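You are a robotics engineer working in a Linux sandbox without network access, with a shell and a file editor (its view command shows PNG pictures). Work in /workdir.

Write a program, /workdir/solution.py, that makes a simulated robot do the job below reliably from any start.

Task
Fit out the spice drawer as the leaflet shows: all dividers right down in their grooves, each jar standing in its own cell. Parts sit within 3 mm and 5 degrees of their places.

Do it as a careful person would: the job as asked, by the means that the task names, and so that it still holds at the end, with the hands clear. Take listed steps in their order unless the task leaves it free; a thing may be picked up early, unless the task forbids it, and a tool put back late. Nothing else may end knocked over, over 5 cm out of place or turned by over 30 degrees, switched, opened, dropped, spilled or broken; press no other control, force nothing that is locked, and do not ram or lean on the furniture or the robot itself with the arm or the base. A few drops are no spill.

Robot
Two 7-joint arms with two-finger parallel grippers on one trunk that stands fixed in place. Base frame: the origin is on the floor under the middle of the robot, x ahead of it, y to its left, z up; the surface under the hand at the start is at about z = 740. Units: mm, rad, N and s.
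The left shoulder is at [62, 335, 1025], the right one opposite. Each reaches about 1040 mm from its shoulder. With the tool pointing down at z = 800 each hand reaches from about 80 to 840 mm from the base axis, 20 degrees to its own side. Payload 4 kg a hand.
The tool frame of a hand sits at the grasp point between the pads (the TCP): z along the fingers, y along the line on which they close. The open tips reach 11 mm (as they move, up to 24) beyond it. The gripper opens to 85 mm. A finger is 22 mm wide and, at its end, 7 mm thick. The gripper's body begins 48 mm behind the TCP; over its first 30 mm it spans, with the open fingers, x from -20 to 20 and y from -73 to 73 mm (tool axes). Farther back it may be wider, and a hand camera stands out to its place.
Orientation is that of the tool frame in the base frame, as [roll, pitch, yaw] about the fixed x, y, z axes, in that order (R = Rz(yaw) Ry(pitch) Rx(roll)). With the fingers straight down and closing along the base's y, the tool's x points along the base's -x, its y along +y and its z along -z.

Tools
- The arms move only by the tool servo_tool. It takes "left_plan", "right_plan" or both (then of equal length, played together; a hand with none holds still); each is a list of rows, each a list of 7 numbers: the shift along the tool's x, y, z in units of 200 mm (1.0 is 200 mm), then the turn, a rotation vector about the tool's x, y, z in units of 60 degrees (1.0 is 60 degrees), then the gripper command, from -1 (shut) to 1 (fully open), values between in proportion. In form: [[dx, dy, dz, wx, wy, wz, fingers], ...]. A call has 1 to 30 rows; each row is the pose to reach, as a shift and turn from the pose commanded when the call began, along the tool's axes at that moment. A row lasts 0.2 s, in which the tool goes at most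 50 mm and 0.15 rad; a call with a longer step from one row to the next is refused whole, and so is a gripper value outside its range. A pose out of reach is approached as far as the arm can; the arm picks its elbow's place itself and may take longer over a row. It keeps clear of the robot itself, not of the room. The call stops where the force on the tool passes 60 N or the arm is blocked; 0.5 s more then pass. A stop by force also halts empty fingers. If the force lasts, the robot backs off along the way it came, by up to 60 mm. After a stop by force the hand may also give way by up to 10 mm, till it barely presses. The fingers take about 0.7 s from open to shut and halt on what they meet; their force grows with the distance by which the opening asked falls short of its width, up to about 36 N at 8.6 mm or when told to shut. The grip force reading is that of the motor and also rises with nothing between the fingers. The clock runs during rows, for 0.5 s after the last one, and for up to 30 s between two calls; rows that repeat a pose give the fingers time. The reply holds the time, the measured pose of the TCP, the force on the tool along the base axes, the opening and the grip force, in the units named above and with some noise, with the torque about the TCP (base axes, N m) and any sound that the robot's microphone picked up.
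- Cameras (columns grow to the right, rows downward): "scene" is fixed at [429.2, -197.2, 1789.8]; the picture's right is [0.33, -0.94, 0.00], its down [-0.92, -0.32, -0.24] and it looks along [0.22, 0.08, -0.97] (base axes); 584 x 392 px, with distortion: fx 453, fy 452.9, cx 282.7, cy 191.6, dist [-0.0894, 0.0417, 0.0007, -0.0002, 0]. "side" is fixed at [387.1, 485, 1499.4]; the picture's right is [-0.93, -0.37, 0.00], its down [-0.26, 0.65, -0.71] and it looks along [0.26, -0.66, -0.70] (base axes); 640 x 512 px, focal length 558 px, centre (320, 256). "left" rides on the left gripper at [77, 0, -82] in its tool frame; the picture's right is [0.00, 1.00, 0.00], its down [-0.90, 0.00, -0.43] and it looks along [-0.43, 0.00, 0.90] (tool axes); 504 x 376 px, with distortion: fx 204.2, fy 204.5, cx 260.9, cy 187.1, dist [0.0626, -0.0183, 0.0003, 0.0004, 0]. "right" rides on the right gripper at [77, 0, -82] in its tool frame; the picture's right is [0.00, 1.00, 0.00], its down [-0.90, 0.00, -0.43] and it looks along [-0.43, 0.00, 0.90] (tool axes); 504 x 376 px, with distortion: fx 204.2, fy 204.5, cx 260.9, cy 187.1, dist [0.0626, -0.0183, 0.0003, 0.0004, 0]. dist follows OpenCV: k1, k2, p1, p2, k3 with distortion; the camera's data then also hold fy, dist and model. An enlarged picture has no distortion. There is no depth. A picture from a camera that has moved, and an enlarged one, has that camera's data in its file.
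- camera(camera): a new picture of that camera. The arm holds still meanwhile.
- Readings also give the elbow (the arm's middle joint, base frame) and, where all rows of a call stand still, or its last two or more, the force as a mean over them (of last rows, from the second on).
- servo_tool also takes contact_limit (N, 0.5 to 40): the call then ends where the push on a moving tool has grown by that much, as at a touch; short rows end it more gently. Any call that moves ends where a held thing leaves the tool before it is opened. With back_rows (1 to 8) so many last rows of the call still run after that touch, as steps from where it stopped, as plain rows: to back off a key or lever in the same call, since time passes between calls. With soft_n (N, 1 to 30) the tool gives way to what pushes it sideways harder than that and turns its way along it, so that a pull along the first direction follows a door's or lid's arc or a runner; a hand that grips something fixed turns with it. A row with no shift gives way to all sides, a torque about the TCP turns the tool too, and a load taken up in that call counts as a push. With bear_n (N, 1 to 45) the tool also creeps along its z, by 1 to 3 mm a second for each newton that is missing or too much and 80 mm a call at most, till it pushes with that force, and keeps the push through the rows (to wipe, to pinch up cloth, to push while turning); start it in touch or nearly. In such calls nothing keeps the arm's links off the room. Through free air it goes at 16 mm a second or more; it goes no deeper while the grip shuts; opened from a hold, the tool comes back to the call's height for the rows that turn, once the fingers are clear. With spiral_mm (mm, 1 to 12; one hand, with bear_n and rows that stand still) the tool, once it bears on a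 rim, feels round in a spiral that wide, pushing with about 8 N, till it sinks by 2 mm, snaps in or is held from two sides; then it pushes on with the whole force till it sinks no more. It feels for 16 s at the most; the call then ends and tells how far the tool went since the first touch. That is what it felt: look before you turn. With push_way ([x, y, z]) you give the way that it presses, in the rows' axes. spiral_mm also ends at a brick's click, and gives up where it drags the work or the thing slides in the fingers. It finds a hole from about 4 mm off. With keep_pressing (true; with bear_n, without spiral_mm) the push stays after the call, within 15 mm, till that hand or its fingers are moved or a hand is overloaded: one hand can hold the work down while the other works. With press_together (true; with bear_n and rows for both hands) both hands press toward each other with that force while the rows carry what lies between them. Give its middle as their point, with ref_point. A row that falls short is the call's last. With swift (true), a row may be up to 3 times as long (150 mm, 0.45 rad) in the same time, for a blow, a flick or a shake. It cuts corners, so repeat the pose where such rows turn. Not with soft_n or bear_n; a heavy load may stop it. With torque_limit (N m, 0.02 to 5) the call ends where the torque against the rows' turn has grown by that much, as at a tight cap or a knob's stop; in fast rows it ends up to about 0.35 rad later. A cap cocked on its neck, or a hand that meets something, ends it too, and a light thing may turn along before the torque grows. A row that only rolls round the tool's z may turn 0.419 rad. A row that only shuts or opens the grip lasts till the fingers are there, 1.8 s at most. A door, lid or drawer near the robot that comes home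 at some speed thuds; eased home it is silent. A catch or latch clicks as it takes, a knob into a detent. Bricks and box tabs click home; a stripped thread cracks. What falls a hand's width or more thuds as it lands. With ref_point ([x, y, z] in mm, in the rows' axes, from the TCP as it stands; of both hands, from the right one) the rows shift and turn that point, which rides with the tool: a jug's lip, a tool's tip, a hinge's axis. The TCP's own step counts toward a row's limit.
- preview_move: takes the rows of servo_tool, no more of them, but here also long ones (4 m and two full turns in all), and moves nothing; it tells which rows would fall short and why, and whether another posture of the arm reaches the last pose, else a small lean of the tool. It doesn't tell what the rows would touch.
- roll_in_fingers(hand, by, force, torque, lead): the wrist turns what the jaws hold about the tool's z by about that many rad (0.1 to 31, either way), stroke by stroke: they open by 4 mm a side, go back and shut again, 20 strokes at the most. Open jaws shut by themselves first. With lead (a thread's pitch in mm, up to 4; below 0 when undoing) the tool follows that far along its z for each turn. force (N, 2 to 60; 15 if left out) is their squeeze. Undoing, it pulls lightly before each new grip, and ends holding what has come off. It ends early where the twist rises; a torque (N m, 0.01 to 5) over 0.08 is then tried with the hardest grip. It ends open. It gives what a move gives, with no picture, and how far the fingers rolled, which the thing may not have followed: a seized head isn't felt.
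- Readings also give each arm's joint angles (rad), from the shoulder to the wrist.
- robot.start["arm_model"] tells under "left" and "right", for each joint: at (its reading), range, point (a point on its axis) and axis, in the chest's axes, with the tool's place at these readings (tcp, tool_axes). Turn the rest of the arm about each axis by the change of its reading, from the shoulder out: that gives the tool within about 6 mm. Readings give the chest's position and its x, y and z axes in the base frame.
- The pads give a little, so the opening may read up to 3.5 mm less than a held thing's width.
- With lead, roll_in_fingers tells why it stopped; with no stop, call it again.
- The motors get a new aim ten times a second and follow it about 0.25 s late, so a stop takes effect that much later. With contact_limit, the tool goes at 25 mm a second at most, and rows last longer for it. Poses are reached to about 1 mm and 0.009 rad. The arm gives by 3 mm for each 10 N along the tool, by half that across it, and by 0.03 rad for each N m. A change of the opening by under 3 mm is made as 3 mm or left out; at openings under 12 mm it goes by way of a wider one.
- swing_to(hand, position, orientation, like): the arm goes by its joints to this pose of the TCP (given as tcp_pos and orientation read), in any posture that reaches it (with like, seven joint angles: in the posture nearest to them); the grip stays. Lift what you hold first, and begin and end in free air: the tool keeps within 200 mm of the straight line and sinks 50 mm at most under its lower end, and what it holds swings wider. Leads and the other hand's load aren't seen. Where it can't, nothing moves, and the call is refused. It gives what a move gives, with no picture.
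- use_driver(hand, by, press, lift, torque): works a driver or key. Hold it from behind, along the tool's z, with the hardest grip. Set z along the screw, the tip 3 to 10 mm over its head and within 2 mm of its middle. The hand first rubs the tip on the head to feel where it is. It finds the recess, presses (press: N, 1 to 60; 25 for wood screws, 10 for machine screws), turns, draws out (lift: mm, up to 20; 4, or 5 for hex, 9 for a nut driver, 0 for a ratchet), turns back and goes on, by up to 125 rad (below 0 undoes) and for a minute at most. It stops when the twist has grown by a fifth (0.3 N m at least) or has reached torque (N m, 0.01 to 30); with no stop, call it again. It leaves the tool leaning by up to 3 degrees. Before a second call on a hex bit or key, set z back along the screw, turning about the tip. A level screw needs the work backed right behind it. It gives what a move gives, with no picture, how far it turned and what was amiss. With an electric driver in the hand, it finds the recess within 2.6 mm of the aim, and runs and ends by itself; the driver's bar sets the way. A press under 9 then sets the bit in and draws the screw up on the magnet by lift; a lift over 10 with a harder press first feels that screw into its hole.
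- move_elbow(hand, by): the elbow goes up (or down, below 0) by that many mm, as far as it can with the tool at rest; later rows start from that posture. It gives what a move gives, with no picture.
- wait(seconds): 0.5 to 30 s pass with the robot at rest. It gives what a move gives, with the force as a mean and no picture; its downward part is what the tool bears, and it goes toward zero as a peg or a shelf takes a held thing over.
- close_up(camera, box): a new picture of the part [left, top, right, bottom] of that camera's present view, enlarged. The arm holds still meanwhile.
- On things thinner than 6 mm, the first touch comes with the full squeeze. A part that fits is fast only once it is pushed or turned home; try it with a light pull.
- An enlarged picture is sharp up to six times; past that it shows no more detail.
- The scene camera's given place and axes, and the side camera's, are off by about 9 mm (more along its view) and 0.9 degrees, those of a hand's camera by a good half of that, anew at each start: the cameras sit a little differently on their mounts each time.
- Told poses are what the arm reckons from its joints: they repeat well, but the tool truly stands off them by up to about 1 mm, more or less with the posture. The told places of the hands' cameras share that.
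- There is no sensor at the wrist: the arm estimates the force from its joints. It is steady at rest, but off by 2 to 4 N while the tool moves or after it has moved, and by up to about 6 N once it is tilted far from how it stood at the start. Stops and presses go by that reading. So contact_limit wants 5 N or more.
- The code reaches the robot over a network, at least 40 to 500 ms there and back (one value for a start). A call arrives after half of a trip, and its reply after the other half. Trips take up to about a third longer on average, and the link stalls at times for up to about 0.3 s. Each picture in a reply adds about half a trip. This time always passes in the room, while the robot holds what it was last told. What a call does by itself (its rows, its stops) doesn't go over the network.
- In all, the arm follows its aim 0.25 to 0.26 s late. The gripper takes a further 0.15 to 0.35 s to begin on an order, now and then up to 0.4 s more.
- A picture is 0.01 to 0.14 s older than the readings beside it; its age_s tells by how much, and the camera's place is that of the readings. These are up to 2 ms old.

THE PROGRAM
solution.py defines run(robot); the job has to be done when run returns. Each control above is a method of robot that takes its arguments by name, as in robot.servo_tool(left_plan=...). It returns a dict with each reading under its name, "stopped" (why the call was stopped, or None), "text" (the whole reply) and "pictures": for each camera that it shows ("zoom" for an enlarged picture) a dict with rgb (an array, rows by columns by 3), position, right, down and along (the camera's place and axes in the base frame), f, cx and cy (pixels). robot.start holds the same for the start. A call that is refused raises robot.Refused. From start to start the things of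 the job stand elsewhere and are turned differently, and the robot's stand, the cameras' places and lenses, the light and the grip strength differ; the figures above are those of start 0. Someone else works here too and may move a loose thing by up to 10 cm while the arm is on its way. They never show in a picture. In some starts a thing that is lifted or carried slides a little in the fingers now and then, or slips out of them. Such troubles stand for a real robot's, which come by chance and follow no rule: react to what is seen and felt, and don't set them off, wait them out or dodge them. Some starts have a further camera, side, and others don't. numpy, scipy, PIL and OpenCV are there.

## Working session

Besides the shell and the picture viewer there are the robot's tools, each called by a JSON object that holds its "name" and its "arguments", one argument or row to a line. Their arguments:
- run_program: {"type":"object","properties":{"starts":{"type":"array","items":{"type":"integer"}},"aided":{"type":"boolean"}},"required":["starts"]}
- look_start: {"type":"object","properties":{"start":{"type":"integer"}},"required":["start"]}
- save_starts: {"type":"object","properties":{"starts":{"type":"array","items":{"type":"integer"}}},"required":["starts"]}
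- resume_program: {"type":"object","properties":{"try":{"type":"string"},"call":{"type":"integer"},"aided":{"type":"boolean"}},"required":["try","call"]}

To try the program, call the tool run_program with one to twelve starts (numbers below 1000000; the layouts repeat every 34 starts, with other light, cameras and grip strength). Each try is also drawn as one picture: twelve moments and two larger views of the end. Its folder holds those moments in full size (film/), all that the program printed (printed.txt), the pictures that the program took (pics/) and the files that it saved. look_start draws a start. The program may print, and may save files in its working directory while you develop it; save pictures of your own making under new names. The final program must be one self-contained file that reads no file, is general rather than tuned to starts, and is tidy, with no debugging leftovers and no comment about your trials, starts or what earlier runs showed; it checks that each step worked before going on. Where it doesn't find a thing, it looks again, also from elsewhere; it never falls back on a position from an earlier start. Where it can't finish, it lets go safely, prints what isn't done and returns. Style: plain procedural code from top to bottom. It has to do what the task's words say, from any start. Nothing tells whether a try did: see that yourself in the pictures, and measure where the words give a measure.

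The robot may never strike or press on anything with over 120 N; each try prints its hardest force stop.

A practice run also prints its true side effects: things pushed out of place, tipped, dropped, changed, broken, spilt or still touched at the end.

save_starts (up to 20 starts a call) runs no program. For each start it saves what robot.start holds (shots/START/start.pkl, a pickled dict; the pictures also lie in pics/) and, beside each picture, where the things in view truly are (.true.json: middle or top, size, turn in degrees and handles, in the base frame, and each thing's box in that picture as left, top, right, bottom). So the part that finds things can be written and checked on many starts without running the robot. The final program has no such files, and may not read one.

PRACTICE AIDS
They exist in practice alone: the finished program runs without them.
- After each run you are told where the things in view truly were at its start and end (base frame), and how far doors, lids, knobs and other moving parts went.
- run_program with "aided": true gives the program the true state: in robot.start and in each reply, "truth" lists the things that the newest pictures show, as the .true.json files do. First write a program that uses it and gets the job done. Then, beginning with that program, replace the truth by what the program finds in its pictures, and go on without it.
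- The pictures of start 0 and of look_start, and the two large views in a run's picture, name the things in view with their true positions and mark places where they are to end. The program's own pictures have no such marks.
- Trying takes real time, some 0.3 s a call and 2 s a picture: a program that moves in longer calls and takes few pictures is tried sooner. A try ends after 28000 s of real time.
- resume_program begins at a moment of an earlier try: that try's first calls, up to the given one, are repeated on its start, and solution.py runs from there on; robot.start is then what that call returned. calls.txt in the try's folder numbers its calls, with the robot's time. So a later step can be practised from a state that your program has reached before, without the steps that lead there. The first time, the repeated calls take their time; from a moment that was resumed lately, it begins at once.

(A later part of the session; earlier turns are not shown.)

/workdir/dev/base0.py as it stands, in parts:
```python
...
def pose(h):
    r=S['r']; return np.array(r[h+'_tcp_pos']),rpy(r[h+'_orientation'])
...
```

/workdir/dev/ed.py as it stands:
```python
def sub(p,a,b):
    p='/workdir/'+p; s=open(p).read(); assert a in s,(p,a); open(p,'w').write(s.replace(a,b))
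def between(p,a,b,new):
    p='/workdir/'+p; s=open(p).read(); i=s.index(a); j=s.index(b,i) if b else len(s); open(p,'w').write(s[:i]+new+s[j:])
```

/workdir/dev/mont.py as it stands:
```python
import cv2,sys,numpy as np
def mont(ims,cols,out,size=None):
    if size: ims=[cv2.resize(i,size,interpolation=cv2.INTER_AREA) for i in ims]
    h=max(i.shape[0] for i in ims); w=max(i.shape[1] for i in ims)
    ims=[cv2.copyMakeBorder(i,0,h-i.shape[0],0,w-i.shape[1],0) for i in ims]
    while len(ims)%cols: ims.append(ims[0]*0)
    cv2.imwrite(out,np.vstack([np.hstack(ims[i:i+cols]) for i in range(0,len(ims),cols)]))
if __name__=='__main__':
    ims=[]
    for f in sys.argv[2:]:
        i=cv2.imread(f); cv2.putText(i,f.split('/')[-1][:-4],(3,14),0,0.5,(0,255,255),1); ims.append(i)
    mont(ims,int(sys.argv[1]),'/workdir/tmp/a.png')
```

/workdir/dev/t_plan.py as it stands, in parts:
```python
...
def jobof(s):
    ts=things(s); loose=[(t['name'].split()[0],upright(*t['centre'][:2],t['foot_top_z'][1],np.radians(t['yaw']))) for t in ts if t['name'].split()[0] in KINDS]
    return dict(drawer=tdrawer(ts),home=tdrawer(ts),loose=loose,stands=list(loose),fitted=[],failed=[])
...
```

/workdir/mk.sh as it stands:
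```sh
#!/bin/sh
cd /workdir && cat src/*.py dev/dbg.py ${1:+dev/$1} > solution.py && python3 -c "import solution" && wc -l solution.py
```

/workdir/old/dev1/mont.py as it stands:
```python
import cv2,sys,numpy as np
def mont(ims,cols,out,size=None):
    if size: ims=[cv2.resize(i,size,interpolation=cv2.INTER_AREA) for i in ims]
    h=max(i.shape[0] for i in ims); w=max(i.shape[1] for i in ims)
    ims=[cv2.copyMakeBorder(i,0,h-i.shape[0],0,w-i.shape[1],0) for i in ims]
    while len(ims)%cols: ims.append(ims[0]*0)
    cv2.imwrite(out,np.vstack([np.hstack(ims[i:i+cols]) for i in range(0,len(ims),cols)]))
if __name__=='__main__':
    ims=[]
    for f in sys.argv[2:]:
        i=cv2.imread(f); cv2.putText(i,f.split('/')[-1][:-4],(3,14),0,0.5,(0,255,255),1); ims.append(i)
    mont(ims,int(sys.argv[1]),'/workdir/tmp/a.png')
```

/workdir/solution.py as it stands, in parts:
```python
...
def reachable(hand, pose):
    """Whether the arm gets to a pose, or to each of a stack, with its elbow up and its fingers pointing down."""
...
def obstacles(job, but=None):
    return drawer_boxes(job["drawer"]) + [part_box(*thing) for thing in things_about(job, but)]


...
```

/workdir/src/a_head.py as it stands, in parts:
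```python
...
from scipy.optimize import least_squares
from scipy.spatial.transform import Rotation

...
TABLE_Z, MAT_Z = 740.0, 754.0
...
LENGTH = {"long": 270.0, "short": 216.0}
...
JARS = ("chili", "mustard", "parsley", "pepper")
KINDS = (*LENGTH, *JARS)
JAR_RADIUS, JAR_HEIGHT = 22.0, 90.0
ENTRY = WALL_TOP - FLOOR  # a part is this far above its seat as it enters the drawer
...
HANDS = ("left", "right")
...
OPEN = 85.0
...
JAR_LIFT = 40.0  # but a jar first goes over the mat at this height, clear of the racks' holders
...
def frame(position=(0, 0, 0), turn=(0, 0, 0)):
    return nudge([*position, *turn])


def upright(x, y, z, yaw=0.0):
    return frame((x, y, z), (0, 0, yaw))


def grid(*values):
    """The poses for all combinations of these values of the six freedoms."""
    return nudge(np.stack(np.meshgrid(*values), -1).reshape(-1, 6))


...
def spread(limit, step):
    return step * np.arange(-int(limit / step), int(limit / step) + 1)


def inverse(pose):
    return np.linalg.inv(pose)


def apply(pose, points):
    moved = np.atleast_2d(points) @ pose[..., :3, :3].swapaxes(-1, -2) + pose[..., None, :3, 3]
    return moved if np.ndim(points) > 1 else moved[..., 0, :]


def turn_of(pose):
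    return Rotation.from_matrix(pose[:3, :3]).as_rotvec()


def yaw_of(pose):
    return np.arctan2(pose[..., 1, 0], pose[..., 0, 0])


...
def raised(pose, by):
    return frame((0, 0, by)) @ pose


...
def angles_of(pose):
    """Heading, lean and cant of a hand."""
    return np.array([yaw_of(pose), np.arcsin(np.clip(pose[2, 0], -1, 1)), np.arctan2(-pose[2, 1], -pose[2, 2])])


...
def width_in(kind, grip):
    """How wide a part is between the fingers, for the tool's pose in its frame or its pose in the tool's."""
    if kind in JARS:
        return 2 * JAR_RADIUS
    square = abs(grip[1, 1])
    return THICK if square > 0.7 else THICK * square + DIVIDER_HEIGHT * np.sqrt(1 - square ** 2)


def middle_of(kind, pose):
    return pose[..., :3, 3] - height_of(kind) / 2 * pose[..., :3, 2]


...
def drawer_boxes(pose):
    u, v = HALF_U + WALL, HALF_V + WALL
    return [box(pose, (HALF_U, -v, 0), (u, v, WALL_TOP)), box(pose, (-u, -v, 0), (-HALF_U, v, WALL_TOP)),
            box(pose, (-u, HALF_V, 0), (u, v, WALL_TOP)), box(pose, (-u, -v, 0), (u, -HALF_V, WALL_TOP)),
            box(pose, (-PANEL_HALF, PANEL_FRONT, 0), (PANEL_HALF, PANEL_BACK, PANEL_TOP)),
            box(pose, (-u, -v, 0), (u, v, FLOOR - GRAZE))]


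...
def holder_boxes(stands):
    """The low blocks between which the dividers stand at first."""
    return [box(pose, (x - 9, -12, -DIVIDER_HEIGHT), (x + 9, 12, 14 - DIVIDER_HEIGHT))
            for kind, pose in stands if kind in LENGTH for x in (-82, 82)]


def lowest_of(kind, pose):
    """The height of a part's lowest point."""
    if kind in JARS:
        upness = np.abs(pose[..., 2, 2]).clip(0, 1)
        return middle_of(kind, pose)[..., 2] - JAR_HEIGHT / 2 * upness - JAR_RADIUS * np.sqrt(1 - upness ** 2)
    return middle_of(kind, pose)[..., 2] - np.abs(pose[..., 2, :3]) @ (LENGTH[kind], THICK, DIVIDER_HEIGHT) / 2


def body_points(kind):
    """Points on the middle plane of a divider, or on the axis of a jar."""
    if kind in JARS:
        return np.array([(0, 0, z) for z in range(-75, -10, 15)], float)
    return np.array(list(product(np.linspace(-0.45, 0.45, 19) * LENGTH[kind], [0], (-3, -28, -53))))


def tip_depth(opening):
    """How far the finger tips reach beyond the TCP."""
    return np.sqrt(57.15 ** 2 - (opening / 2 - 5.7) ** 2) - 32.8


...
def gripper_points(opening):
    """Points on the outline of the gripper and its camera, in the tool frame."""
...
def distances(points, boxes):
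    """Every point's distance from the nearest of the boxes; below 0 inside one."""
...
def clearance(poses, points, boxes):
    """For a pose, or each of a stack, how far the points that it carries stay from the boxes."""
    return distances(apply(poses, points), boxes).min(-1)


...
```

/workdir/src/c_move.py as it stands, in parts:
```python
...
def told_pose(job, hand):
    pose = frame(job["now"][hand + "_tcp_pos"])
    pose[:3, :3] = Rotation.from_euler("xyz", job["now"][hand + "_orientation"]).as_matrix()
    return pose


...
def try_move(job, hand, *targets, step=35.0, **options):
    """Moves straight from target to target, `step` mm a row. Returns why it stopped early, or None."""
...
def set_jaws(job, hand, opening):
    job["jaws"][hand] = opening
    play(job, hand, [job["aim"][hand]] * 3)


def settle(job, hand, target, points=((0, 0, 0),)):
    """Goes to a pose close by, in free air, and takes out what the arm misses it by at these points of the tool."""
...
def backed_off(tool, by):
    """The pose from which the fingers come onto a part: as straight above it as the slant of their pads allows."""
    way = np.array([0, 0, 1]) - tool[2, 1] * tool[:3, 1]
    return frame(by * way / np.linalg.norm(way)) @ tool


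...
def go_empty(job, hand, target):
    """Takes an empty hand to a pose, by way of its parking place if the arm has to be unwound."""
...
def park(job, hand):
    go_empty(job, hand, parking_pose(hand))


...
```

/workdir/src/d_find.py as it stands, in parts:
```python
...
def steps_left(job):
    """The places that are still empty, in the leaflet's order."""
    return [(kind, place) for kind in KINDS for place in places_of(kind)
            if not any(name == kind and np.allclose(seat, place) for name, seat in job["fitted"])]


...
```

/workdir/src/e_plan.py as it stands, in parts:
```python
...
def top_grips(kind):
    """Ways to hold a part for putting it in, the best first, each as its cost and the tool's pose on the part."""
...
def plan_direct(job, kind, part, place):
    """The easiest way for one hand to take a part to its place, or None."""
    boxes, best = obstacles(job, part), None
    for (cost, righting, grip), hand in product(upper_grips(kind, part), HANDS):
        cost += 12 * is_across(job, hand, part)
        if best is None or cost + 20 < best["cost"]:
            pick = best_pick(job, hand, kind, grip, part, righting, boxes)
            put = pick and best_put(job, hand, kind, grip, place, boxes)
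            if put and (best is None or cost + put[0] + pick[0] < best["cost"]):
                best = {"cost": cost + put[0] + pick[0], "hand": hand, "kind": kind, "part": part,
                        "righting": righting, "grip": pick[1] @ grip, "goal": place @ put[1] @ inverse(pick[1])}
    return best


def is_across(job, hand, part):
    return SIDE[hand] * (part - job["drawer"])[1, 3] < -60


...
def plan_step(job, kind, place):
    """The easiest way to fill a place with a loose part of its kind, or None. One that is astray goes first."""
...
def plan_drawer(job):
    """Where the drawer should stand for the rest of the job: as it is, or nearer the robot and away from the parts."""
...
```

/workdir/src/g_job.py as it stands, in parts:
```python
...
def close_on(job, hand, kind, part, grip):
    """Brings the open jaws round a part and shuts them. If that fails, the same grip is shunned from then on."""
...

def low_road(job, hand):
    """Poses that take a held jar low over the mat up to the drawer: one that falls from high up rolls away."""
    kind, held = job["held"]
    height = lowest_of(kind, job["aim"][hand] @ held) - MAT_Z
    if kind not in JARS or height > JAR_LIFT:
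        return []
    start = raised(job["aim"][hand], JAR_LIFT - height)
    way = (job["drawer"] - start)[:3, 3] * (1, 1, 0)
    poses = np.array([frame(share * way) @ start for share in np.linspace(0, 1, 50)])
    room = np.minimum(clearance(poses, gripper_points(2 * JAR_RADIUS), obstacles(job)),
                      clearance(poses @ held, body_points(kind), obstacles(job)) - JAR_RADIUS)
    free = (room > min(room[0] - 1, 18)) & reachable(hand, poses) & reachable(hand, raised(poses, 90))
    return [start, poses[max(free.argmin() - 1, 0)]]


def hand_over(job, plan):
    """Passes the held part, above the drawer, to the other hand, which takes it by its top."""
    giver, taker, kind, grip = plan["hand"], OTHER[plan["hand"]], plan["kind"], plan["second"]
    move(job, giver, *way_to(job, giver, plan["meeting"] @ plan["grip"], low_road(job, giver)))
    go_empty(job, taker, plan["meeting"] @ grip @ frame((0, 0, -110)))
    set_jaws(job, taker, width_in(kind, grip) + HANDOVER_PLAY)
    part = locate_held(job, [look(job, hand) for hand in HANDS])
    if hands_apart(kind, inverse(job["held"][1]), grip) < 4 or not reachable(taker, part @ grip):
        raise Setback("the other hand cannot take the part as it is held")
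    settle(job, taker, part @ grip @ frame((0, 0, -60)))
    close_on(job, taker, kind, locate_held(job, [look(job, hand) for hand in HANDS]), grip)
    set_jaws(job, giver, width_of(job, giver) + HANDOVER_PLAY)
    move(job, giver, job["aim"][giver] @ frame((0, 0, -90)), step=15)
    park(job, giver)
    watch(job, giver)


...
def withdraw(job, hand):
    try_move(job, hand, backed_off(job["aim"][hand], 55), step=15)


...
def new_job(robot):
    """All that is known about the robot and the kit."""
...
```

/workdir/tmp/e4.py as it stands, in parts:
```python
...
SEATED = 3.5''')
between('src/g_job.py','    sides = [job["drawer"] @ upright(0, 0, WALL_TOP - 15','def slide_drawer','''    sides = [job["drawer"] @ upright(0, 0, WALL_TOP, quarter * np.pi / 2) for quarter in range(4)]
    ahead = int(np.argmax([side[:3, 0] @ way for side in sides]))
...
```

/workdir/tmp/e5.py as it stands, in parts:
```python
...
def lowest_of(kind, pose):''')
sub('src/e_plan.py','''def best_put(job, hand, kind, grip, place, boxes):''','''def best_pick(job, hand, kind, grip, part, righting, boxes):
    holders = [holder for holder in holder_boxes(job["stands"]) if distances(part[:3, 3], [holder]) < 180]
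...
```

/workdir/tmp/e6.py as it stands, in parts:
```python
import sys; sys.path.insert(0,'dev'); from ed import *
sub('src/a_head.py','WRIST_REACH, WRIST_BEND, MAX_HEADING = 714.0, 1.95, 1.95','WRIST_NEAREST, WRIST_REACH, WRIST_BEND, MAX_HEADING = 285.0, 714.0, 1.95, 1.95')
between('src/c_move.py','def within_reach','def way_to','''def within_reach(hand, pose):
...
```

```bash
cd /workdir && cp solution.py old/final_032.py && cat dev/lib.py | head -60; cat dev/t_plan.py; python3 - <<'EOF'
import sys; sys.path.insert(0,'dev')
from ed import *
between('src/g_job.py','def low_road(job, hand):','def hand_over(job, plan):','''def low_road(job, hand):
    """Poses that take a held jar low over the mat up to the drawer, so that it stays on the mat if it falls.

    They keep away from the mat's open edges, and go round the racks' holders, on which the jar would topple.
    """
    kind, held = job["held"]
    height = lowest_of(kind, job["aim"][hand] @ held) - MAT_Z
    if kind not in JARS or height > JAR_LIFT:
        return []
    poses = grid(spread(300, 8), spread(300, 8), JAR_LIFT - height, 0, 0, 0) @ job["aim"][hand]
    start, spots = len(poses) // 2, middle_of(kind, poses @ held)
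    spots[:, 2] = MAT_Z + 5
    room = np.minimum(clearance(poses, gripper_points(2 * JAR_RADIUS), obstacles(job)),
                      clearance(poses @ held, body_points(kind), obstacles(job)) - JAR_RADIUS)
    free = (room > min(room[start] - 1, 18)) & reachable(hand, poses) & reachable(hand, raised(poses, 90))
    middle = np.mean([pose[0, 3] for name, pose in job["stands"] if name in LENGTH] or [job["home"][0, 3]])
    risk = 1 + ((spots[:, 0] - middle) / 60) ** 2 + np.maximum(0, 48 - distances(spots, holder_boxes(job["stands"])))
    tree = KDTree(spots)
    steps = tree.sparse_distance_matrix(tree, 18).multiply(np.where(free, risk, np.inf))
    costs, before = dijkstra(steps, indices=start, return_predecessors=True)
    path = [np.argmin(costs + 100 * risk + 30 * distances(spots, drawer_boxes(job["drawer"])))]
    while path[-1] != start:
        path.append(before[path[-1]])
    return list(poses[[start, *path[:-1:2][::-1]]])


''')
sub('src/a_head.py','''from scipy.spatial.transform''','''from scipy.sparse.csgraph import dijkstra
from scipy.spatial import KDTree
from scipy.spatial.transform''')
sub('src/a_head.py','KINDS = (*LENGTH, *JARS)\n','KINDS = (*LENGTH, "mustard", "parsley", "chili", "pepper")  # the inner jars first, to make way for the outer ones\n')
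EOF
./mk.sh plain.py
```

```text
import sys,pickle,time,glob,json
sys.path.insert(0,'/workdir/dev')
src=''.join(open(f).read() for f in sorted(glob.glob('/workdir/src/*.py')))
exec(compile(src,'SRC','exec')); exec(open('/workdir/dev/dbg.py').read())
from mont import mont
from truth import things
np.set_printoptions(precision=2,suppress=True,linewidth=200)
def tdrawer(ts):
    t=[t for t in ts if t['name']=='spice drawer'][0]
    return upright(*t['centre'][:2],MAT_Z,np.radians(t['yaw']))@frame((0,20,0))
def draw(view,items,scale=2):
    im=cv2.resize(np.clip(view['image'],0,255).astype(np.uint8)[:,:,::-1],None,fx=scale,fy=scale,interpolation=cv2.INTER_CUBIC).copy()
    for model,pose,col in items:
        spin,seen=facing(view,model,pose[None]); p=apply(pose@spin[0],model['edges'][seen[0],0])
        p=p[in_sight(view,p,[(pose@a,b,c,d) for a,b,c,d in model['boxes']])]
        for x,y in (project(view,p)+0.5)*scale-0.5: cv2.circle(im,(int(round(x)),int(round(y))),1 if scale>1 else 0,col,-1)
    return im
def load(run): return pickle.load(open(f'/workdir/runs/{run}/log.pkl','rb'))
def view_of(e):
    hands=[p for h in HANDS for p in gripper_boxes(e['tool'][h],e['width'][h])]
    return make_view(e['pic'],e['mount'],e.get('gains',(1,1,1)),hands)
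def tparts(ts):
    return [(t['name'].split()[0],upright(*t['centre'][:2],t['centre'][2]+height_of(t['name'].split()[0])/2,np.radians(t['yaw']))) for t in ts if t['name'].split()[0] in KINDS and t['tilt']<2]
def crop(view,im,pt,r,scale):
    x,y=((project(view,pt)+0.5)*scale).astype(int); im=np.pad(im,((r,r),(r,r),(0,0))); x=np.clip(x,0,im.shape[1]-2*r); y=np.clip(y,0,im.shape[0]-2*r)
    return im[y:y+2*r,x:x+2*r]
from lib import *
def jobof(s):
    ts=things(s); loose=[(t['name'].split()[0],upright(*t['centre'][:2],t['foot_top_z'][1],np.radians(t['yaw']))) for t in ts if t['name'].split()[0] in KINDS]
    return dict(drawer=tdrawer(ts),home=tdrawer(ts),loose=loose,stands=list(loose),fitted=[],failed=[])
def one(s):
    job=jobof(s); t0=time.time(); D0=job['drawer']; D=plan_drawer(job); job['drawer']=D; out=[]
    for kind,place in steps_left(job):
        p=plan_step(job,kind,place)
        if not p: out.append('----'); continue
        job['loose']=[x for x in job['loose'] if x[1] is not p['part']]; job['fitted'].append((kind,place))
        t=apply(p['grip'],(0,0,tip_depth(width_in(kind,p['grip']))))
        out.append(p['hand'][0]+str(round(np.degrees(angles_of(p['grip'])[1])))+(f'/{-t[2]:.0f}' if round(-t[2]) not in (36,31,30) else '')+('!' if p['cost']>56 else ''))
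    return f"{s} {D0[0,3]:.0f} {np.degrees(yaw_of(D0)):.0f} pull {(D-D0)[:2,3].round()} {' '.join(out)} t{time.time()-t0:.0f}"
if __name__=='__main__':
    from multiprocessing import Pool
    with Pool(2) as P: print('\n'.join(P.map(one,eval(sys.argv[1]))))
1888 solution.py
```

```bash
cd /workdir/dev && cat > t_road.py <<'EOF'
from lib import *
from t_plan import jobof
def one(s):
    job=jobof(s); D0=job['drawer']; D=plan_drawer(job); job['drawer']=D; out=[]
    im=np.full((330,330,3),255,np.uint8)
    def px(p): return (int(165-(p[1]-D0[1,3]-200)*0.6),int(165-(p[0]-D0[0,3])*0.6))
    def rect(b,c):
        pose,lo,hi,_=b; cv2.polylines(im,[np.array([px(apply(pose,(x,y,0))) for x,y in ((lo[0],lo[1]),(hi[0],lo[1]),(hi[0],hi[1]),(lo[0],hi[1]))])],True,c)
    for b in drawer_boxes(D): rect(b,(0,100,160))
    for b in holder_boxes(job['stands']): rect(b,(0,0,0))
    col=dict(chili=(0,0,255),mustard=(0,190,220),parsley=(0,160,0),pepper=(70,70,70))
    for kind,place in steps_left(job):
        p=plan_step(job,kind,place)
        if not p: out.append('----'); continue
        job['loose']=[x for x in job['loose'] if x[1] is not p['part']]
        t=apply(p['grip'],(0,0,tip_depth(width_in(kind,p['grip']))))
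        if kind in JARS:
            job['held']=kind,inverse(p['grip']); job['aim']={p['hand']:raised(p['part']@p['grip'],25)}
            t0=time.time(); road=low_road(job,p['hand']); pts=[(r@job['held'][1])[:3,3] for r in road]
            cv2.circle(im,px(pts[0]),13,col[kind]); cv2.circle(im,px(pts[-1]),13,col[kind]); cv2.polylines(im,[np.array([px(q) for q in pts])],False,col[kind])
            for q in pts: cv2.circle(im,px(q),2,col[kind],-1)
        job['fitted'].append((kind,place))
        out.append(p['hand'][0]+str(round(np.degrees(angles_of(p['grip'])[1])))+(f'/{-t[2]:.0f}' if round(-t[2]) not in (36,31,30) else '')+('!' if p['cost']>56 else ''))
    cv2.putText(im,str(s),(3,14),0,0.5,(0,0,0))
    return f"{s} {D0[0,3]:.0f} {np.degrees(yaw_of(D0)):.0f} pull {(D-D0)[:2,3].round()} {' '.join(out[7:])} t{time.time()-t0:.1f}",im
if __name__=='__main__':
    from multiprocessing import Pool
    with Pool(2) as P: r=P.map(one,eval(sys.argv[1]))
    print('\n'.join(x[0] for x in r)); ims=[x[1] for x in r]; ims+=[ims[0]*0]*(-len(ims)%6)
    cv2.imwrite('/workdir/tmp/road.png',np.vstack([np.hstack(ims[i:i+6]) for i in range(0,len(ims),6)]))
EOF
OMP_NUM_THREADS=1 timeout 570 python3 t_road.py "range(34)"
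```

```text
0 609 -2 pull [0. 0.] l20 l20 l20 l20 t1.7
1 724 -89 pull [-45.   0.] l25 l30 l25 r20 t1.7
2 690 -79 pull [0. 0.] l20 l30 l20 l35 t1.6
3 690 174 pull [-30.   0.] l20 l20 l25 l20 t1.6
4 688 96 pull [-15. -20.] l25 l20 l30 l20 t1.6
5 558 -93 pull [0. 0.] l20 l20 l20 l20 t1.6
6 715 -88 pull [-30.   0.] l20 l25 l20 l30 t1.6
7 713 -91 pull [-30.   0.] l25 l30 l25 r25 t1.7
8 713 -89 pull [-45.   0.] l20 l25 l20 l30 t1.6
9 675 -90 pull [0. 0.] l25 l30 l25 r20 t1.6
10 627 175 pull [0. 0.] l25 l20 l30 l20 t1.6
11 608 2 pull [-30. -30.] l20 l20 l20 l20 t1.7
12 772 -86 pull [-105.    0.] l20 l25 l20 l30 t1.6
13 706 -9 pull [-15.   0.] l20 l20 l20 l25 t1.5
14 737 -4 pull [-75. -20.] l20 l20 l25 l20 t1.6
15 720 -89 pull [-45.   0.] l25 l30 l25 r20 t1.7
16 735 -89 pull [-45.   0.] l30 r25 l30 r20 t1.4
17 711 -87 pull [-45. -10.] l20 l25 l20 l30 t1.7
18 752 -89 pull [-75.   0.] l20 l25 l20 l25 t1.8
19 660 -91 pull [-15.  10.] l20 l20 l20 l25 t1.7
20 659 -89 pull [0. 0.] l25 l30 l20 l35 t2.0
21 591 85 pull [0. 0.] l20 l20 l20 l20 t1.6
22 619 -91 pull [  0. -20.] l20 l25 l20 l30 t1.7
23 624 -167 pull [0. 0.] l30 l25 l35 l20 t1.7
24 668 -89 pull [0. 0.] l20 l25 l20 l30 t1.6
25 540 172 pull [0. 0.] l20 l20 l25 l20 t1.6
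26 755 -91 pull [-90.   0.] l20 l25 l20 l30 t1.7
27 684 -91 pull [0. 0.] l20 l25 l20 l25 t1.6
28 606 88 pull [0. 0.] l20 l20 l20 l20 t1.5
29 727 -87 pull [-45.   0.] l20 l25 l20 l30 t1.6
30 604 -89 pull [0. 0.] l20 l25 l20 l30 t1.6
31 665 -89 pull [0. 0.] l20 l25 l20 l30 t1.7
32 623 -90 pull [0. 0.] l20 l20 l20 l25 t1.6
33 690 -173 pull [-60.   0.] l25 l20 l35 l20 t1.6
scipy/sparse/_compressed.py:374: RuntimeWarning: invalid value encountered in multiply
  data = np.multiply(ret.data, other2d[:, ret.col].ravel())
scipy/sparse/_compressed.py:374: RuntimeWarning: invalid value encountered in multiply
  data = np.multiply(ret.data, other2d[:, ret.col].ravel())
```

View /workdir/tmp/road.png

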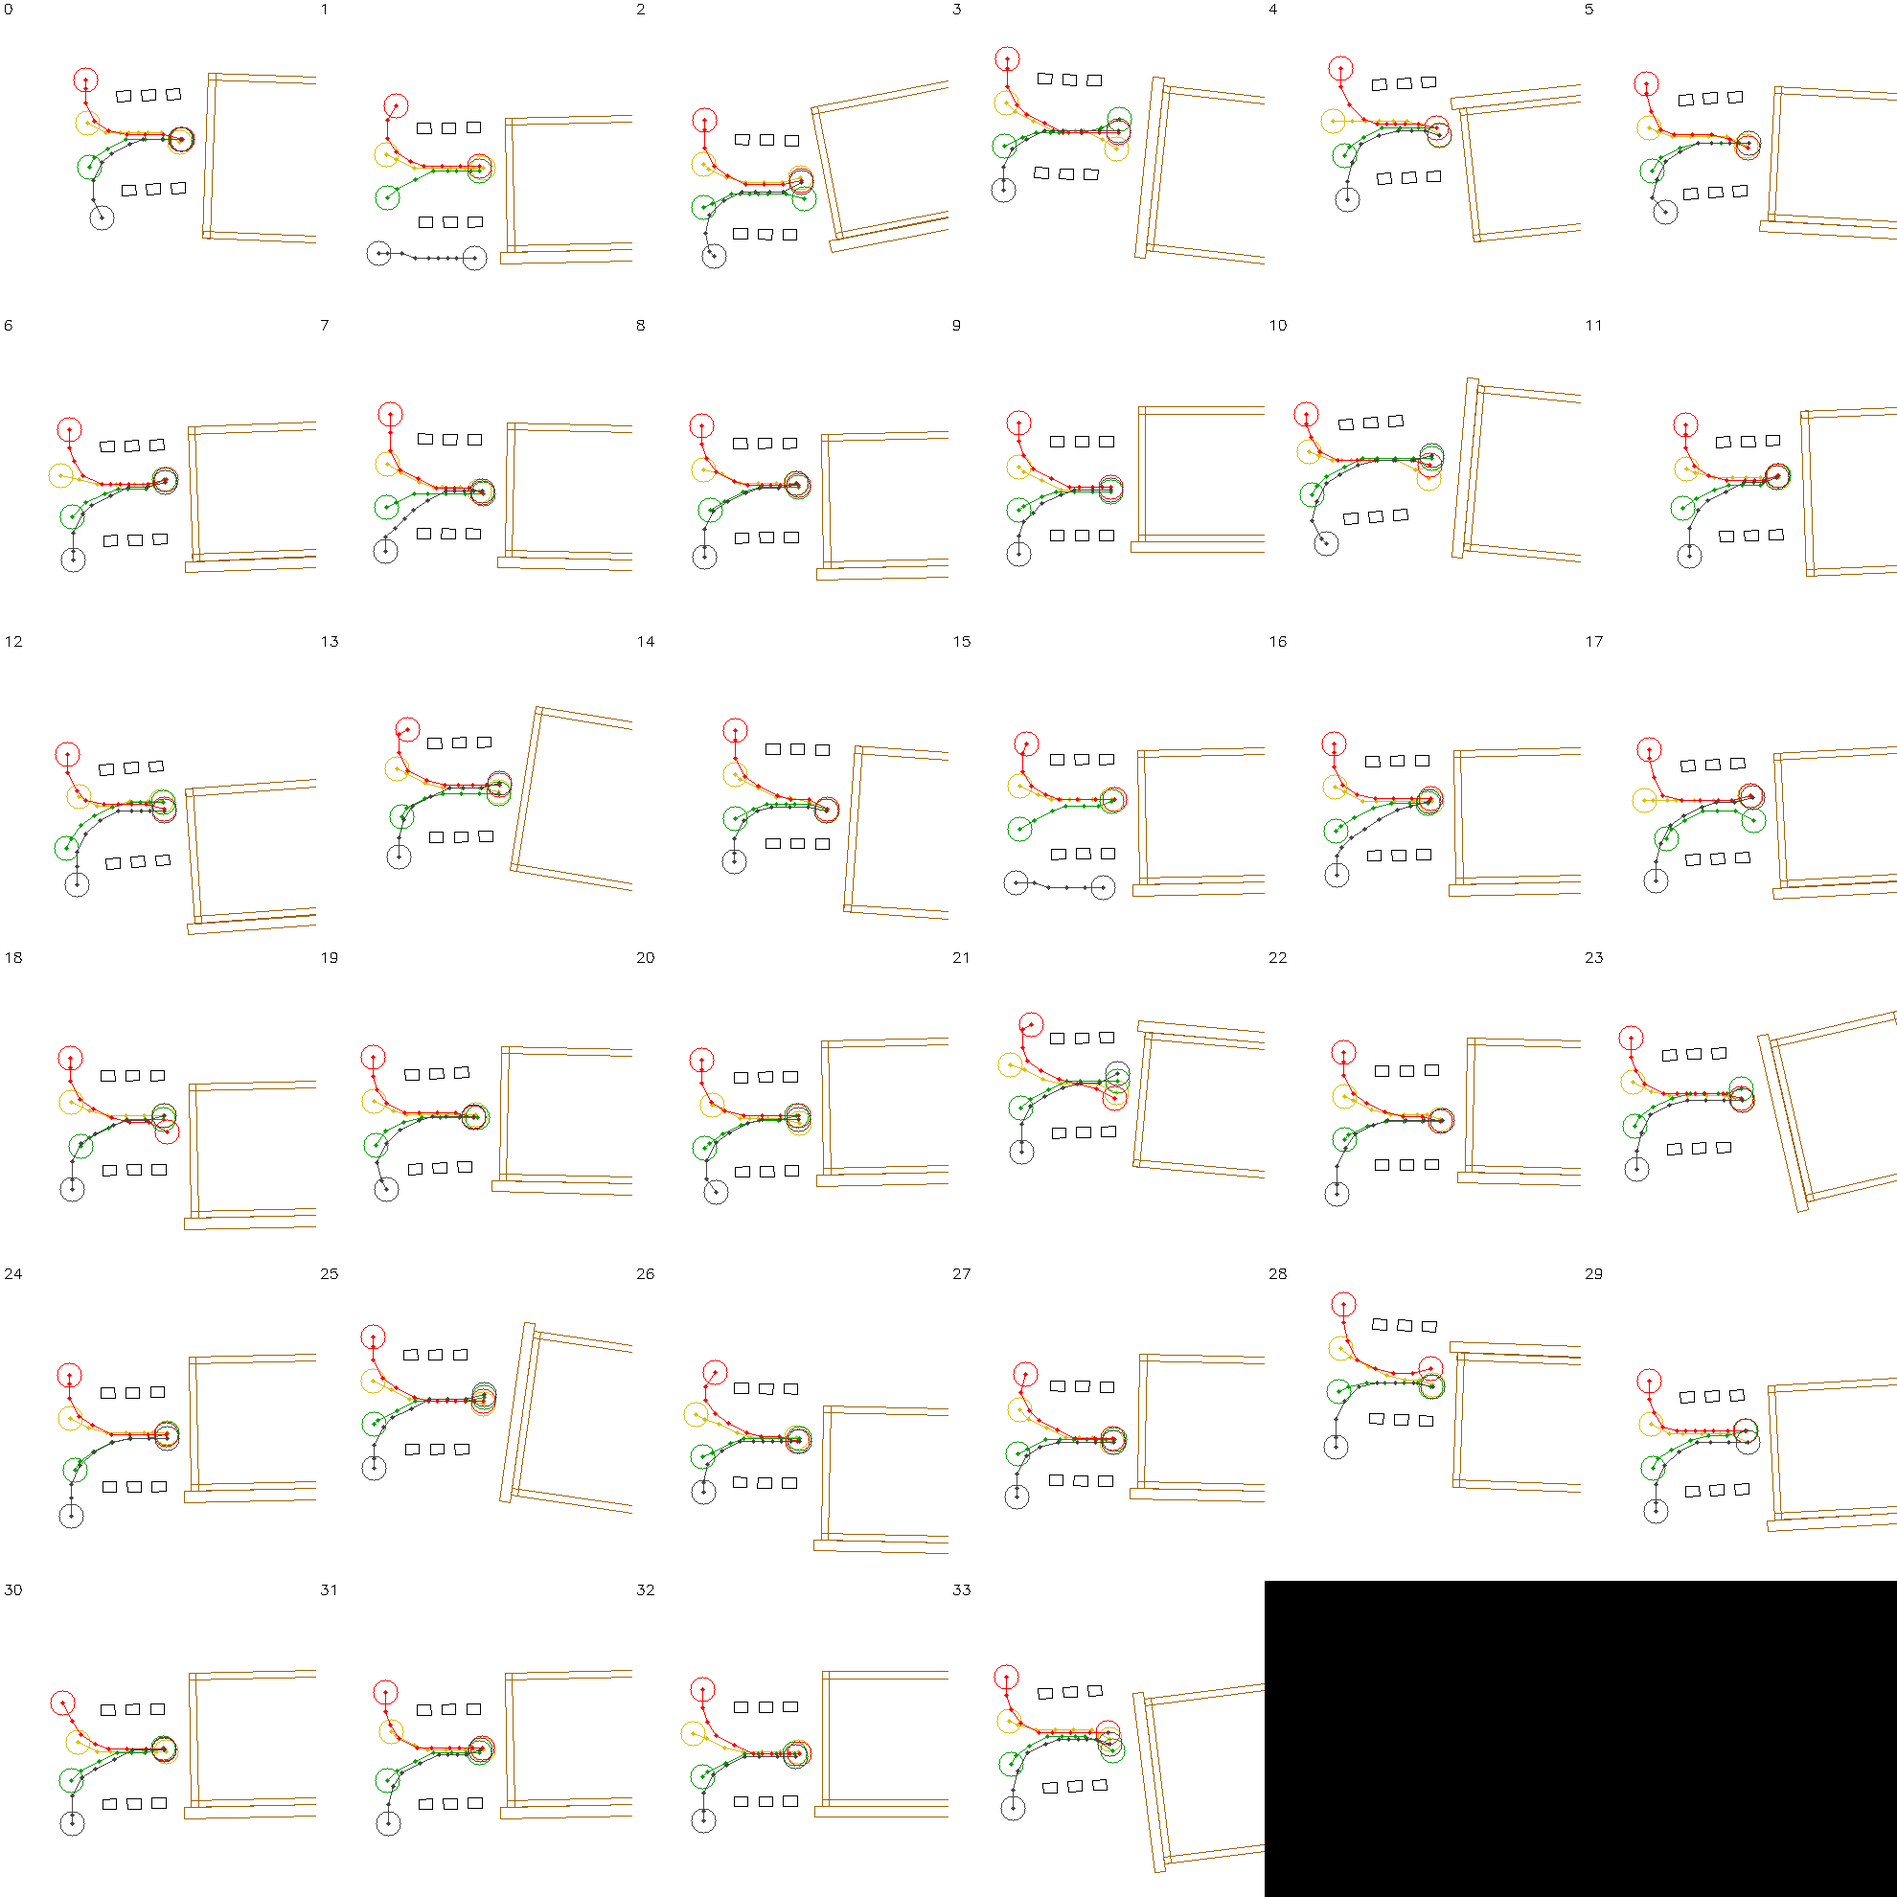

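```bash
cd /workdir && python3 - <<'EOF'
import sys; sys.path.insert(0,'dev')
from ed import *
sub('src/g_job.py','np.where(free, risk, np.inf)','np.where(free, risk, 1e6)')
sub('src/e_plan.py','        cost += 12 * is_across(job, hand, part)\n','        cost += (30 if kind in JARS else 12) * is_across(job, hand, part)\n')
EOF
cat > dev/exp_drop.py <<'EOF'

def truth_jar(job, name="pepper"):
    ts = job["robot"].camera(camera="scene")["truth"] + job["robot"].camera(camera="left")["truth"]
    return next((t for t in ts if t["name"].startswith(name)), None)
def run(robot):
    robot.start.setdefault("pictures", {}).update({h: robot.camera(camera=h)["pictures"][h] for h in HANDS})
    job = new_job(robot); job["drawer"] = upright(650, -160, MAT_Z); hand = "left"
    park(job, "right"); park(job, "left")
    grip = top_grips("pepper")[0][1]
    # (start of the run-up, direction, rows before the jaws open)
    for a, way, k in TRIALS:
        t = truth_jar(job)
        if t is None or t["tilt"] > 3: print("RESULT not standing", t); break
        part = upright(*t["centre"][:2], MAT_Z + JAR_HEIGHT)
        go_empty(job, hand, backed_off(part @ grip, 110)); settle(job, hand, backed_off(part @ grip, 55))
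        close_on(job, hand, "pepper", part, grip)
        start = upright(*a, MAT_Z + JAR_HEIGHT + JAR_LIFT) @ grip
        if try_move(job, hand, raised(job["aim"][hand], JAR_LIFT), start): print("RESULT real slip", truth_jar(job)); job["holder"] = None; set_jaws(job, hand, 60); withdraw(job, hand); park(job, hand); continue
        rows = []
        for i in range(1, k + 3):
            st = inverse(job["aim"][hand]) @ frame(np.r_[np.array(way) * 32.0 * i, 0]) @ start
            rows.append([float(v) for v in (*st[:3, 3] / 200, *turn_of(st) / (np.pi / 3), 2 * (job["jaws"][hand] if i < k else 49) / OPEN - 1)])
        job["now"] = robot.servo_tool(left_plan=rows); job["aim"][hand] = told_pose(job, hand); job["jaws"][hand] = 49; job["holder"] = None
        withdraw(job, hand); park(job, hand); t = truth_jar(job)
        print("RESULT", a, way, k, "->", t and (t["centre"], "tilt", t["tilt"]))
    print(" " * 3000)
TRIALS = [((735, 190), (0, -1), 1), ((735, 190), (0, -1), 2), ((620, 178), (1, 0), 1), ((735, 190), (0, -1), 3), ((620, 178), (1, 0), 2), ((735, 190), (0, -1), 2), ((630, 178), (0, -1), 1), ((630, 178), (0, -1), 2), ((630, 178), (0, -1), 3)]
EOF
./mk.sh exp_drop.py; cd dev;  OMP_NUM_THREADS=1 timeout 570 python3 t_road.py "[1,7,9,15,16,2]"
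```

```text
1914 solution.py
1 724 -89 pull [-45.   0.] l25 l30 l25 l35 t1.6
7 713 -91 pull [-30.   0.] l25 l30 l25 l35 t1.6
9 675 -90 pull [0. 0.] l25 l30 l25 l35 t1.8
15 720 -89 pull [-45.   0.] l25 l30 l25 l35 t1.5
16 735 -89 pull [-90.   0.] l25 l30 l20 l35 t1.6
2 690 -79 pull [0. 0.] l20 l30 l20 l35 t1.8
```

{"name": "resume_program", "arguments": {
  "try": "032_start106",
  "call": 386,
  "aided": true
}}

```text
start 106: the program crashed; ended at 855 s after 15 calls; force stops 0; side effects: none; picture: runs/033_start106/film.png
truly, at the start (base frame, mm): spice drawer middle [708.0, -153.0, 800.0], turned 96.0 degrees; long divider middle [738.0, 30.0, 782.0], turned 3.0 degrees; long divider middle [736.0, 73.0, 782.0], turned 3.0 degrees; long divider middle [734.0, 116.0, 782.0], turned 3.0 degrees; short divider middle [759.0, -369.0, 782.0], turned 3.0 degrees; short divider middle [762.0, -412.0, 782.0], turned 3.0 degrees; short divider middle [764.0, -455.0, 782.0], turned 3.0 degrees; short divider middle [766.0, -498.0, 782.0], turned 3.0 degrees; chili jar middle [844.0, 188.0, 799.0], turned -107.0 degrees; mustard jar middle [753.0, 200.0, 799.0], turned -89.0 degrees; parsley jar middle [692.0, 180.0, 799.0], turned -83.0 degrees; pepper jar middle [616.0, 176.0, 799.0], turned -71.0 degrees
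truly, at the end (base frame, mm): spice drawer middle [692.0, -182.0, 800.0], turned 97.0 degrees; long divider middle [672.0, -184.0, 794.0], turned -83.0 degrees; long divider middle [618.0, -191.0, 794.0], turned -83.0 degrees; long divider middle [726.0, -178.0, 794.0], turned 97.0 degrees; short divider middle [682.0, -265.0, 794.0], turned 7.0 degrees; short divider middle [675.0, -212.0, 794.0], turned 7.0 degrees; short divider middle [668.0, -158.0, 794.0], turned 7.0 degrees; short divider middle [662.0, -104.0, 794.0], turned 7.0 degrees; chili jar middle [604.0, -301.0, 811.0], turned -163.0 degrees; mustard jar middle [599.0, -248.0, 811.0], turned -140.0 degrees; parsley jar middle [590.0, -194.0, 811.0], turned -140.0 degrees; pepper jar middle [688.0, 184.0, 799.0], turned -83.0 degrees; spice drawer kit board middle [749.0, -170.0, 754.0], turned -87.0 degrees
[4, -1, -2] F [0.3, 1.2, -0.1] w 85.3 q [0.2, 0.6, -0.2, 1.7, 0.4, 0.6, -0.7] 15  
   mv l 847.1 [613.7, 175.7, 833.7] hlc [0, 20, 0] err [-0.4, -0.3, 0.0] [2, -2, 5] F [-0.5, 1.7, -1.1] w 85.3 q [0.2, 0.7, -0.1, 1.7, 0.5, 0.5, -0.7] 10  
   mv l 849.6 [613.7, 175.8, 833.9] hlc [0, 20, 0] err [-0.4, -0.2, 0.2] [0, 0, 5] F [-0.6, 1.8, -1.1] w 44.1 q [0.2, 0.7, -0.1, 1.7, 0.5, 0.5, -0.7]   
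   mv l 851.9 [732.6, 190.1, 874.1] hlc [0, 20, 0] err [-0.5, 0.1, 0.4] [2, 2, 5] F [-0.6, 1.1, -1.1] w 38.0 q [0.1, 0.8, -0.3, 1.2, 0.4, 0.8, -0.5]  stopped in row 6 (left hand): the held thing left the tool; the comman 
   !CHANGED pepper jar [688.0, 184.0, 799.0] yaw -83.0 tilt 0 [754.0, 844.0] from [616.0, 176.0, 799.0]
RESULT real slip {'name': 'pepper jar', 'centre': [688.0, 184.0, 799.0], 'size': [44.0, 44.0, 90.0], 'yaw': -83.0, 'tilt': 0, 'foot_top_z': [754.0, 844.0]}
   mv l 855.0 [732.4, 190.2, 874.2] hlc [0, 20, 0] err [-0.2, 0.1, 0.1] [2, 1, 0] F [-0.6, 0.9, -1.0] w 60.1 q [0.1, 0.8, -0.3, 1.2, 0.4, 0.8, -0.5]   
Traceback (most recent call last):
  File "solution.py", line 1905, in run
    if try_move(job, hand, raised(job["aim"][hand], JAR_LIFT), start): print("RESULT real slip", truth_jar(job)); job["holder"] = None; set_jaws(job, hand, 60); withdraw(job, hand); park(job, hand); continue
                                                                                                                                        ~~~~~~~~^^^^^^^^^^^^^^^
  File "solution.py", line 697, in set_jaws
    play(job, hand, [job["aim"][hand]] * 3)
    ~~~~^^^^^^^^^^^^^^^^^^^^^^^^^^^^^^^^^^^
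  File "solution.py", line 669, in play
    dbg_move(job, hand, poses, options)  #DBG
    ~~~~~~~~^^^^^^^^^^^^^^^^^^^^^^^^^^^
  File "solution.py", line 1795, in dbg_move
    if "truth" in r: job["truth"] = r["truth"]; dbg_track(job)
                                                ~~~~~~~~~^^^^^
  File "solution.py", line 1869, in dbg_track
    want = told_pose(job, job["holder"]) @ held[1] @ frame((0, 0, -height_of(held[0]) / 2))
           ~~~~~~~~~^^^^^^^^^^^^^^^^^^^^
  File "solution.py", line 648, in told_pose
    pose = frame(job["now"][hand + "_tcp_pos"])
                            ~~~~~^~~~~~~~~~~~
TypeError: unsupported operand type(s) for +: 'NoneType' and 'str'
```

```bash
cd /workdir && sed -i 's/job\["holder"\] = None/job["holder"] = job["held"] = None/g' dev/exp_drop.py && sed -i 's/^    print(" " \* 3000)$/    print(" " * 3000)/' dev/exp_drop.py && ./mk.sh exp_drop.py
```

```text
1914 solution.py
```

{"name": "resume_program", "arguments": {
  "try": "032_start106",
  "call": 386,
  "aided": true
}}

```text
start 106: the program ran to its end; ended at 863 s after 18 calls; force stops 0; side effects: none; picture: runs/034_start106/film.png
truly, at the start (base frame, mm): spice drawer middle [708.0, -153.0, 800.0], turned 96.0 degrees; long divider middle [738.0, 30.0, 782.0], turned 3.0 degrees; long divider middle [736.0, 73.0, 782.0], turned 3.0 degrees; long divider middle [734.0, 116.0, 782.0], turned 3.0 degrees; short divider middle [759.0, -369.0, 782.0], turned 3.0 degrees; short divider middle [762.0, -412.0, 782.0], turned 3.0 degrees; short divider middle [764.0, -455.0, 782.0], turned 3.0 degrees; short divider middle [766.0, -498.0, 782.0], turned 3.0 degrees; chili jar middle [844.0, 188.0, 799.0], turned -107.0 degrees; mustard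 jar middle [753.0, 200.0, 799.0], turned -89.0 degrees; parsley jar middle [692.0, 180.0, 799.0], turned -83.0 degrees; pepper jar middle [616.0, 176.0, 799.0], turned -71.0 degrees
truly, at the end (base frame, mm): spice drawer middle [692.0, -182.0, 800.0], turned 97.0 degrees; long divider middle [672.0, -184.0, 794.0], turned -83.0 degrees; long divider middle [618.0, -191.0, 794.0], turned -83.0 degrees; long divider middle [726.0, -178.0, 794.0], turned 97.0 degrees; short divider middle [682.0, -265.0, 794.0], turned 7.0 degrees; short divider middle [675.0, -212.0, 794.0], turned 7.0 degrees; short divider middle [668.0, -158.0, 794.0], turned 7.0 degrees; short divider middle [662.0, -104.0, 794.0], turned 7.0 degrees; chili jar middle [604.0, -301.0, 811.0], turned -163.0 degrees; mustard jar middle [599.0, -248.0, 811.0], turned -140.0 degrees; parsley jar middle [590.0, -194.0, 811.0], turned -140.0 degrees; pepper jar middle [670.0, 197.0, 776.0], turned 93.0 degrees
```

```bash
cd /workdir && grep RESULT runs/034_start106/printed.txt | cut -c1-200
```

```text
RESULT (735, 190) (0, -1) 1 -> ([670.0, 197.0, 776.0], 'tilt', 90)
RESULT not standing {'name': 'pepper jar', 'centre': [670.0, 197.0, 776.0], 'size': [44.0, 44.0, 90.0], 'yaw': 93.0, 'tilt': 90, 'foot_top_z': [749.0, 803.0]}
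```

```bash
cd /workdir && grep -v "^ *$" runs/034_start106/printed.txt | sed 's/, /,/g' | sed 's/ q \[[^]]*\]//' | cut -c1-190; cat runs/034_start106/calls.txt | tail -20 | tr '\n' ';'
```

```text
   mv r 827.8 [399.7,-619.8,1049.8] hlc [-17,6,0] err [-0.3,0.2,-0.2] [-2,6,1] F [0.2,-0.9,1.2] w 85.3   
   mv l 834.1 [399.5,620.7,1048.9] hlc [17,6,0] err [-0.5,0.7,-1.1] [-1,-4,-4] F [-0.4,-1.0,0.0] w 85.3   
   mv l 839.9 [613.8,175.9,943.5] hlc [0,20,0] err [-0.3,-0.1,-0.2] [0,-1,2] F [0.4,1.6,0.3] w 85.3   
   mv l 843.1 [613.9,176.1,887.9] hlc [0,20,0] err [-0.2,0.1,-0.8] [0,-1,2] F [-0.3,0.8,0.4] w 85.3 15  
   mv l 846.3 [613.5,176.2,833.6] hlc [0,20,0] err [-0.6,0.2,-0.1] [0,-1,2] F [0.8,-0.1,0.0] w 85.3 10  
   mv l 848.8 [613.3,176.2,833.6] hlc [0,20,0] err [-0.8,0.2,-0.1] [0,-1,2] F [0.7,-0.1,-0.1] w 44.1   
   mv l 851.1 [733.3,190.3,873.3] hlc [0,20,0] err [0.2,0.3,-0.4] [0,-1,2] F [0.8,0.7,-1.4] w 44.1   
   mv l 854.4 [733.1,93.8,928.2] hlc [0,20,0] err [0.2,-0.6,0.2] [-3,0,0] F [-0.3,0.2,-0.2] w 48.7   
   !CHANGED pepper jar [670.0,197.0,776.0] yaw 93.0 tilt 90 [749.0,803.0] from [616.0,176.0,799.0]
   mv l 860.4 [398.6,620.5,1047.7] hlc [17,6,0] err [-1.4,0.5,-2.3] [-5,-4,2] F [-1.3,-0.3,0.9] w 84.8   
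RESULT (735,190) (0,-1) 1 -> ([670.0,197.0,776.0],'tilt',90)
RESULT not standing {'name': 'pepper jar','centre': [670.0,197.0,776.0],'size': [44.0,44.0,90.0],'yaw': 93.0,'tilt': 90,'foot_top_z': [749.0,803.0]}
385 820.7 s camera;386 821.5 s close_up;387 822.1 s camera;388 822.7 s camera;389 827.8 s servo_tool;390 834.1 s servo_tool;391 834.5 s camera;392 835.1 s camera;393 839.9 s servo_tool;394 843.1 s servo_tool;395 846.3 s servo_tool;396 848.8 s servo_tool;397 851.1 s servo_tool;398 852.7 s servo_tool;399 854.4 s servo_tool;400 860.4 s servo_tool;401 860.8 s camera;402 861.4 s camera;403 862.0 s camera;404 862.7 s camera;
```

```bash
cd /workdir && cat > dev/inj.py <<'EOF'

INJECT = {"jar": 1.0}
SALT = 5
MAX_SETBACKS = 4
EOF
./mk.sh inj.py
```

```text
1891 solution.py
```

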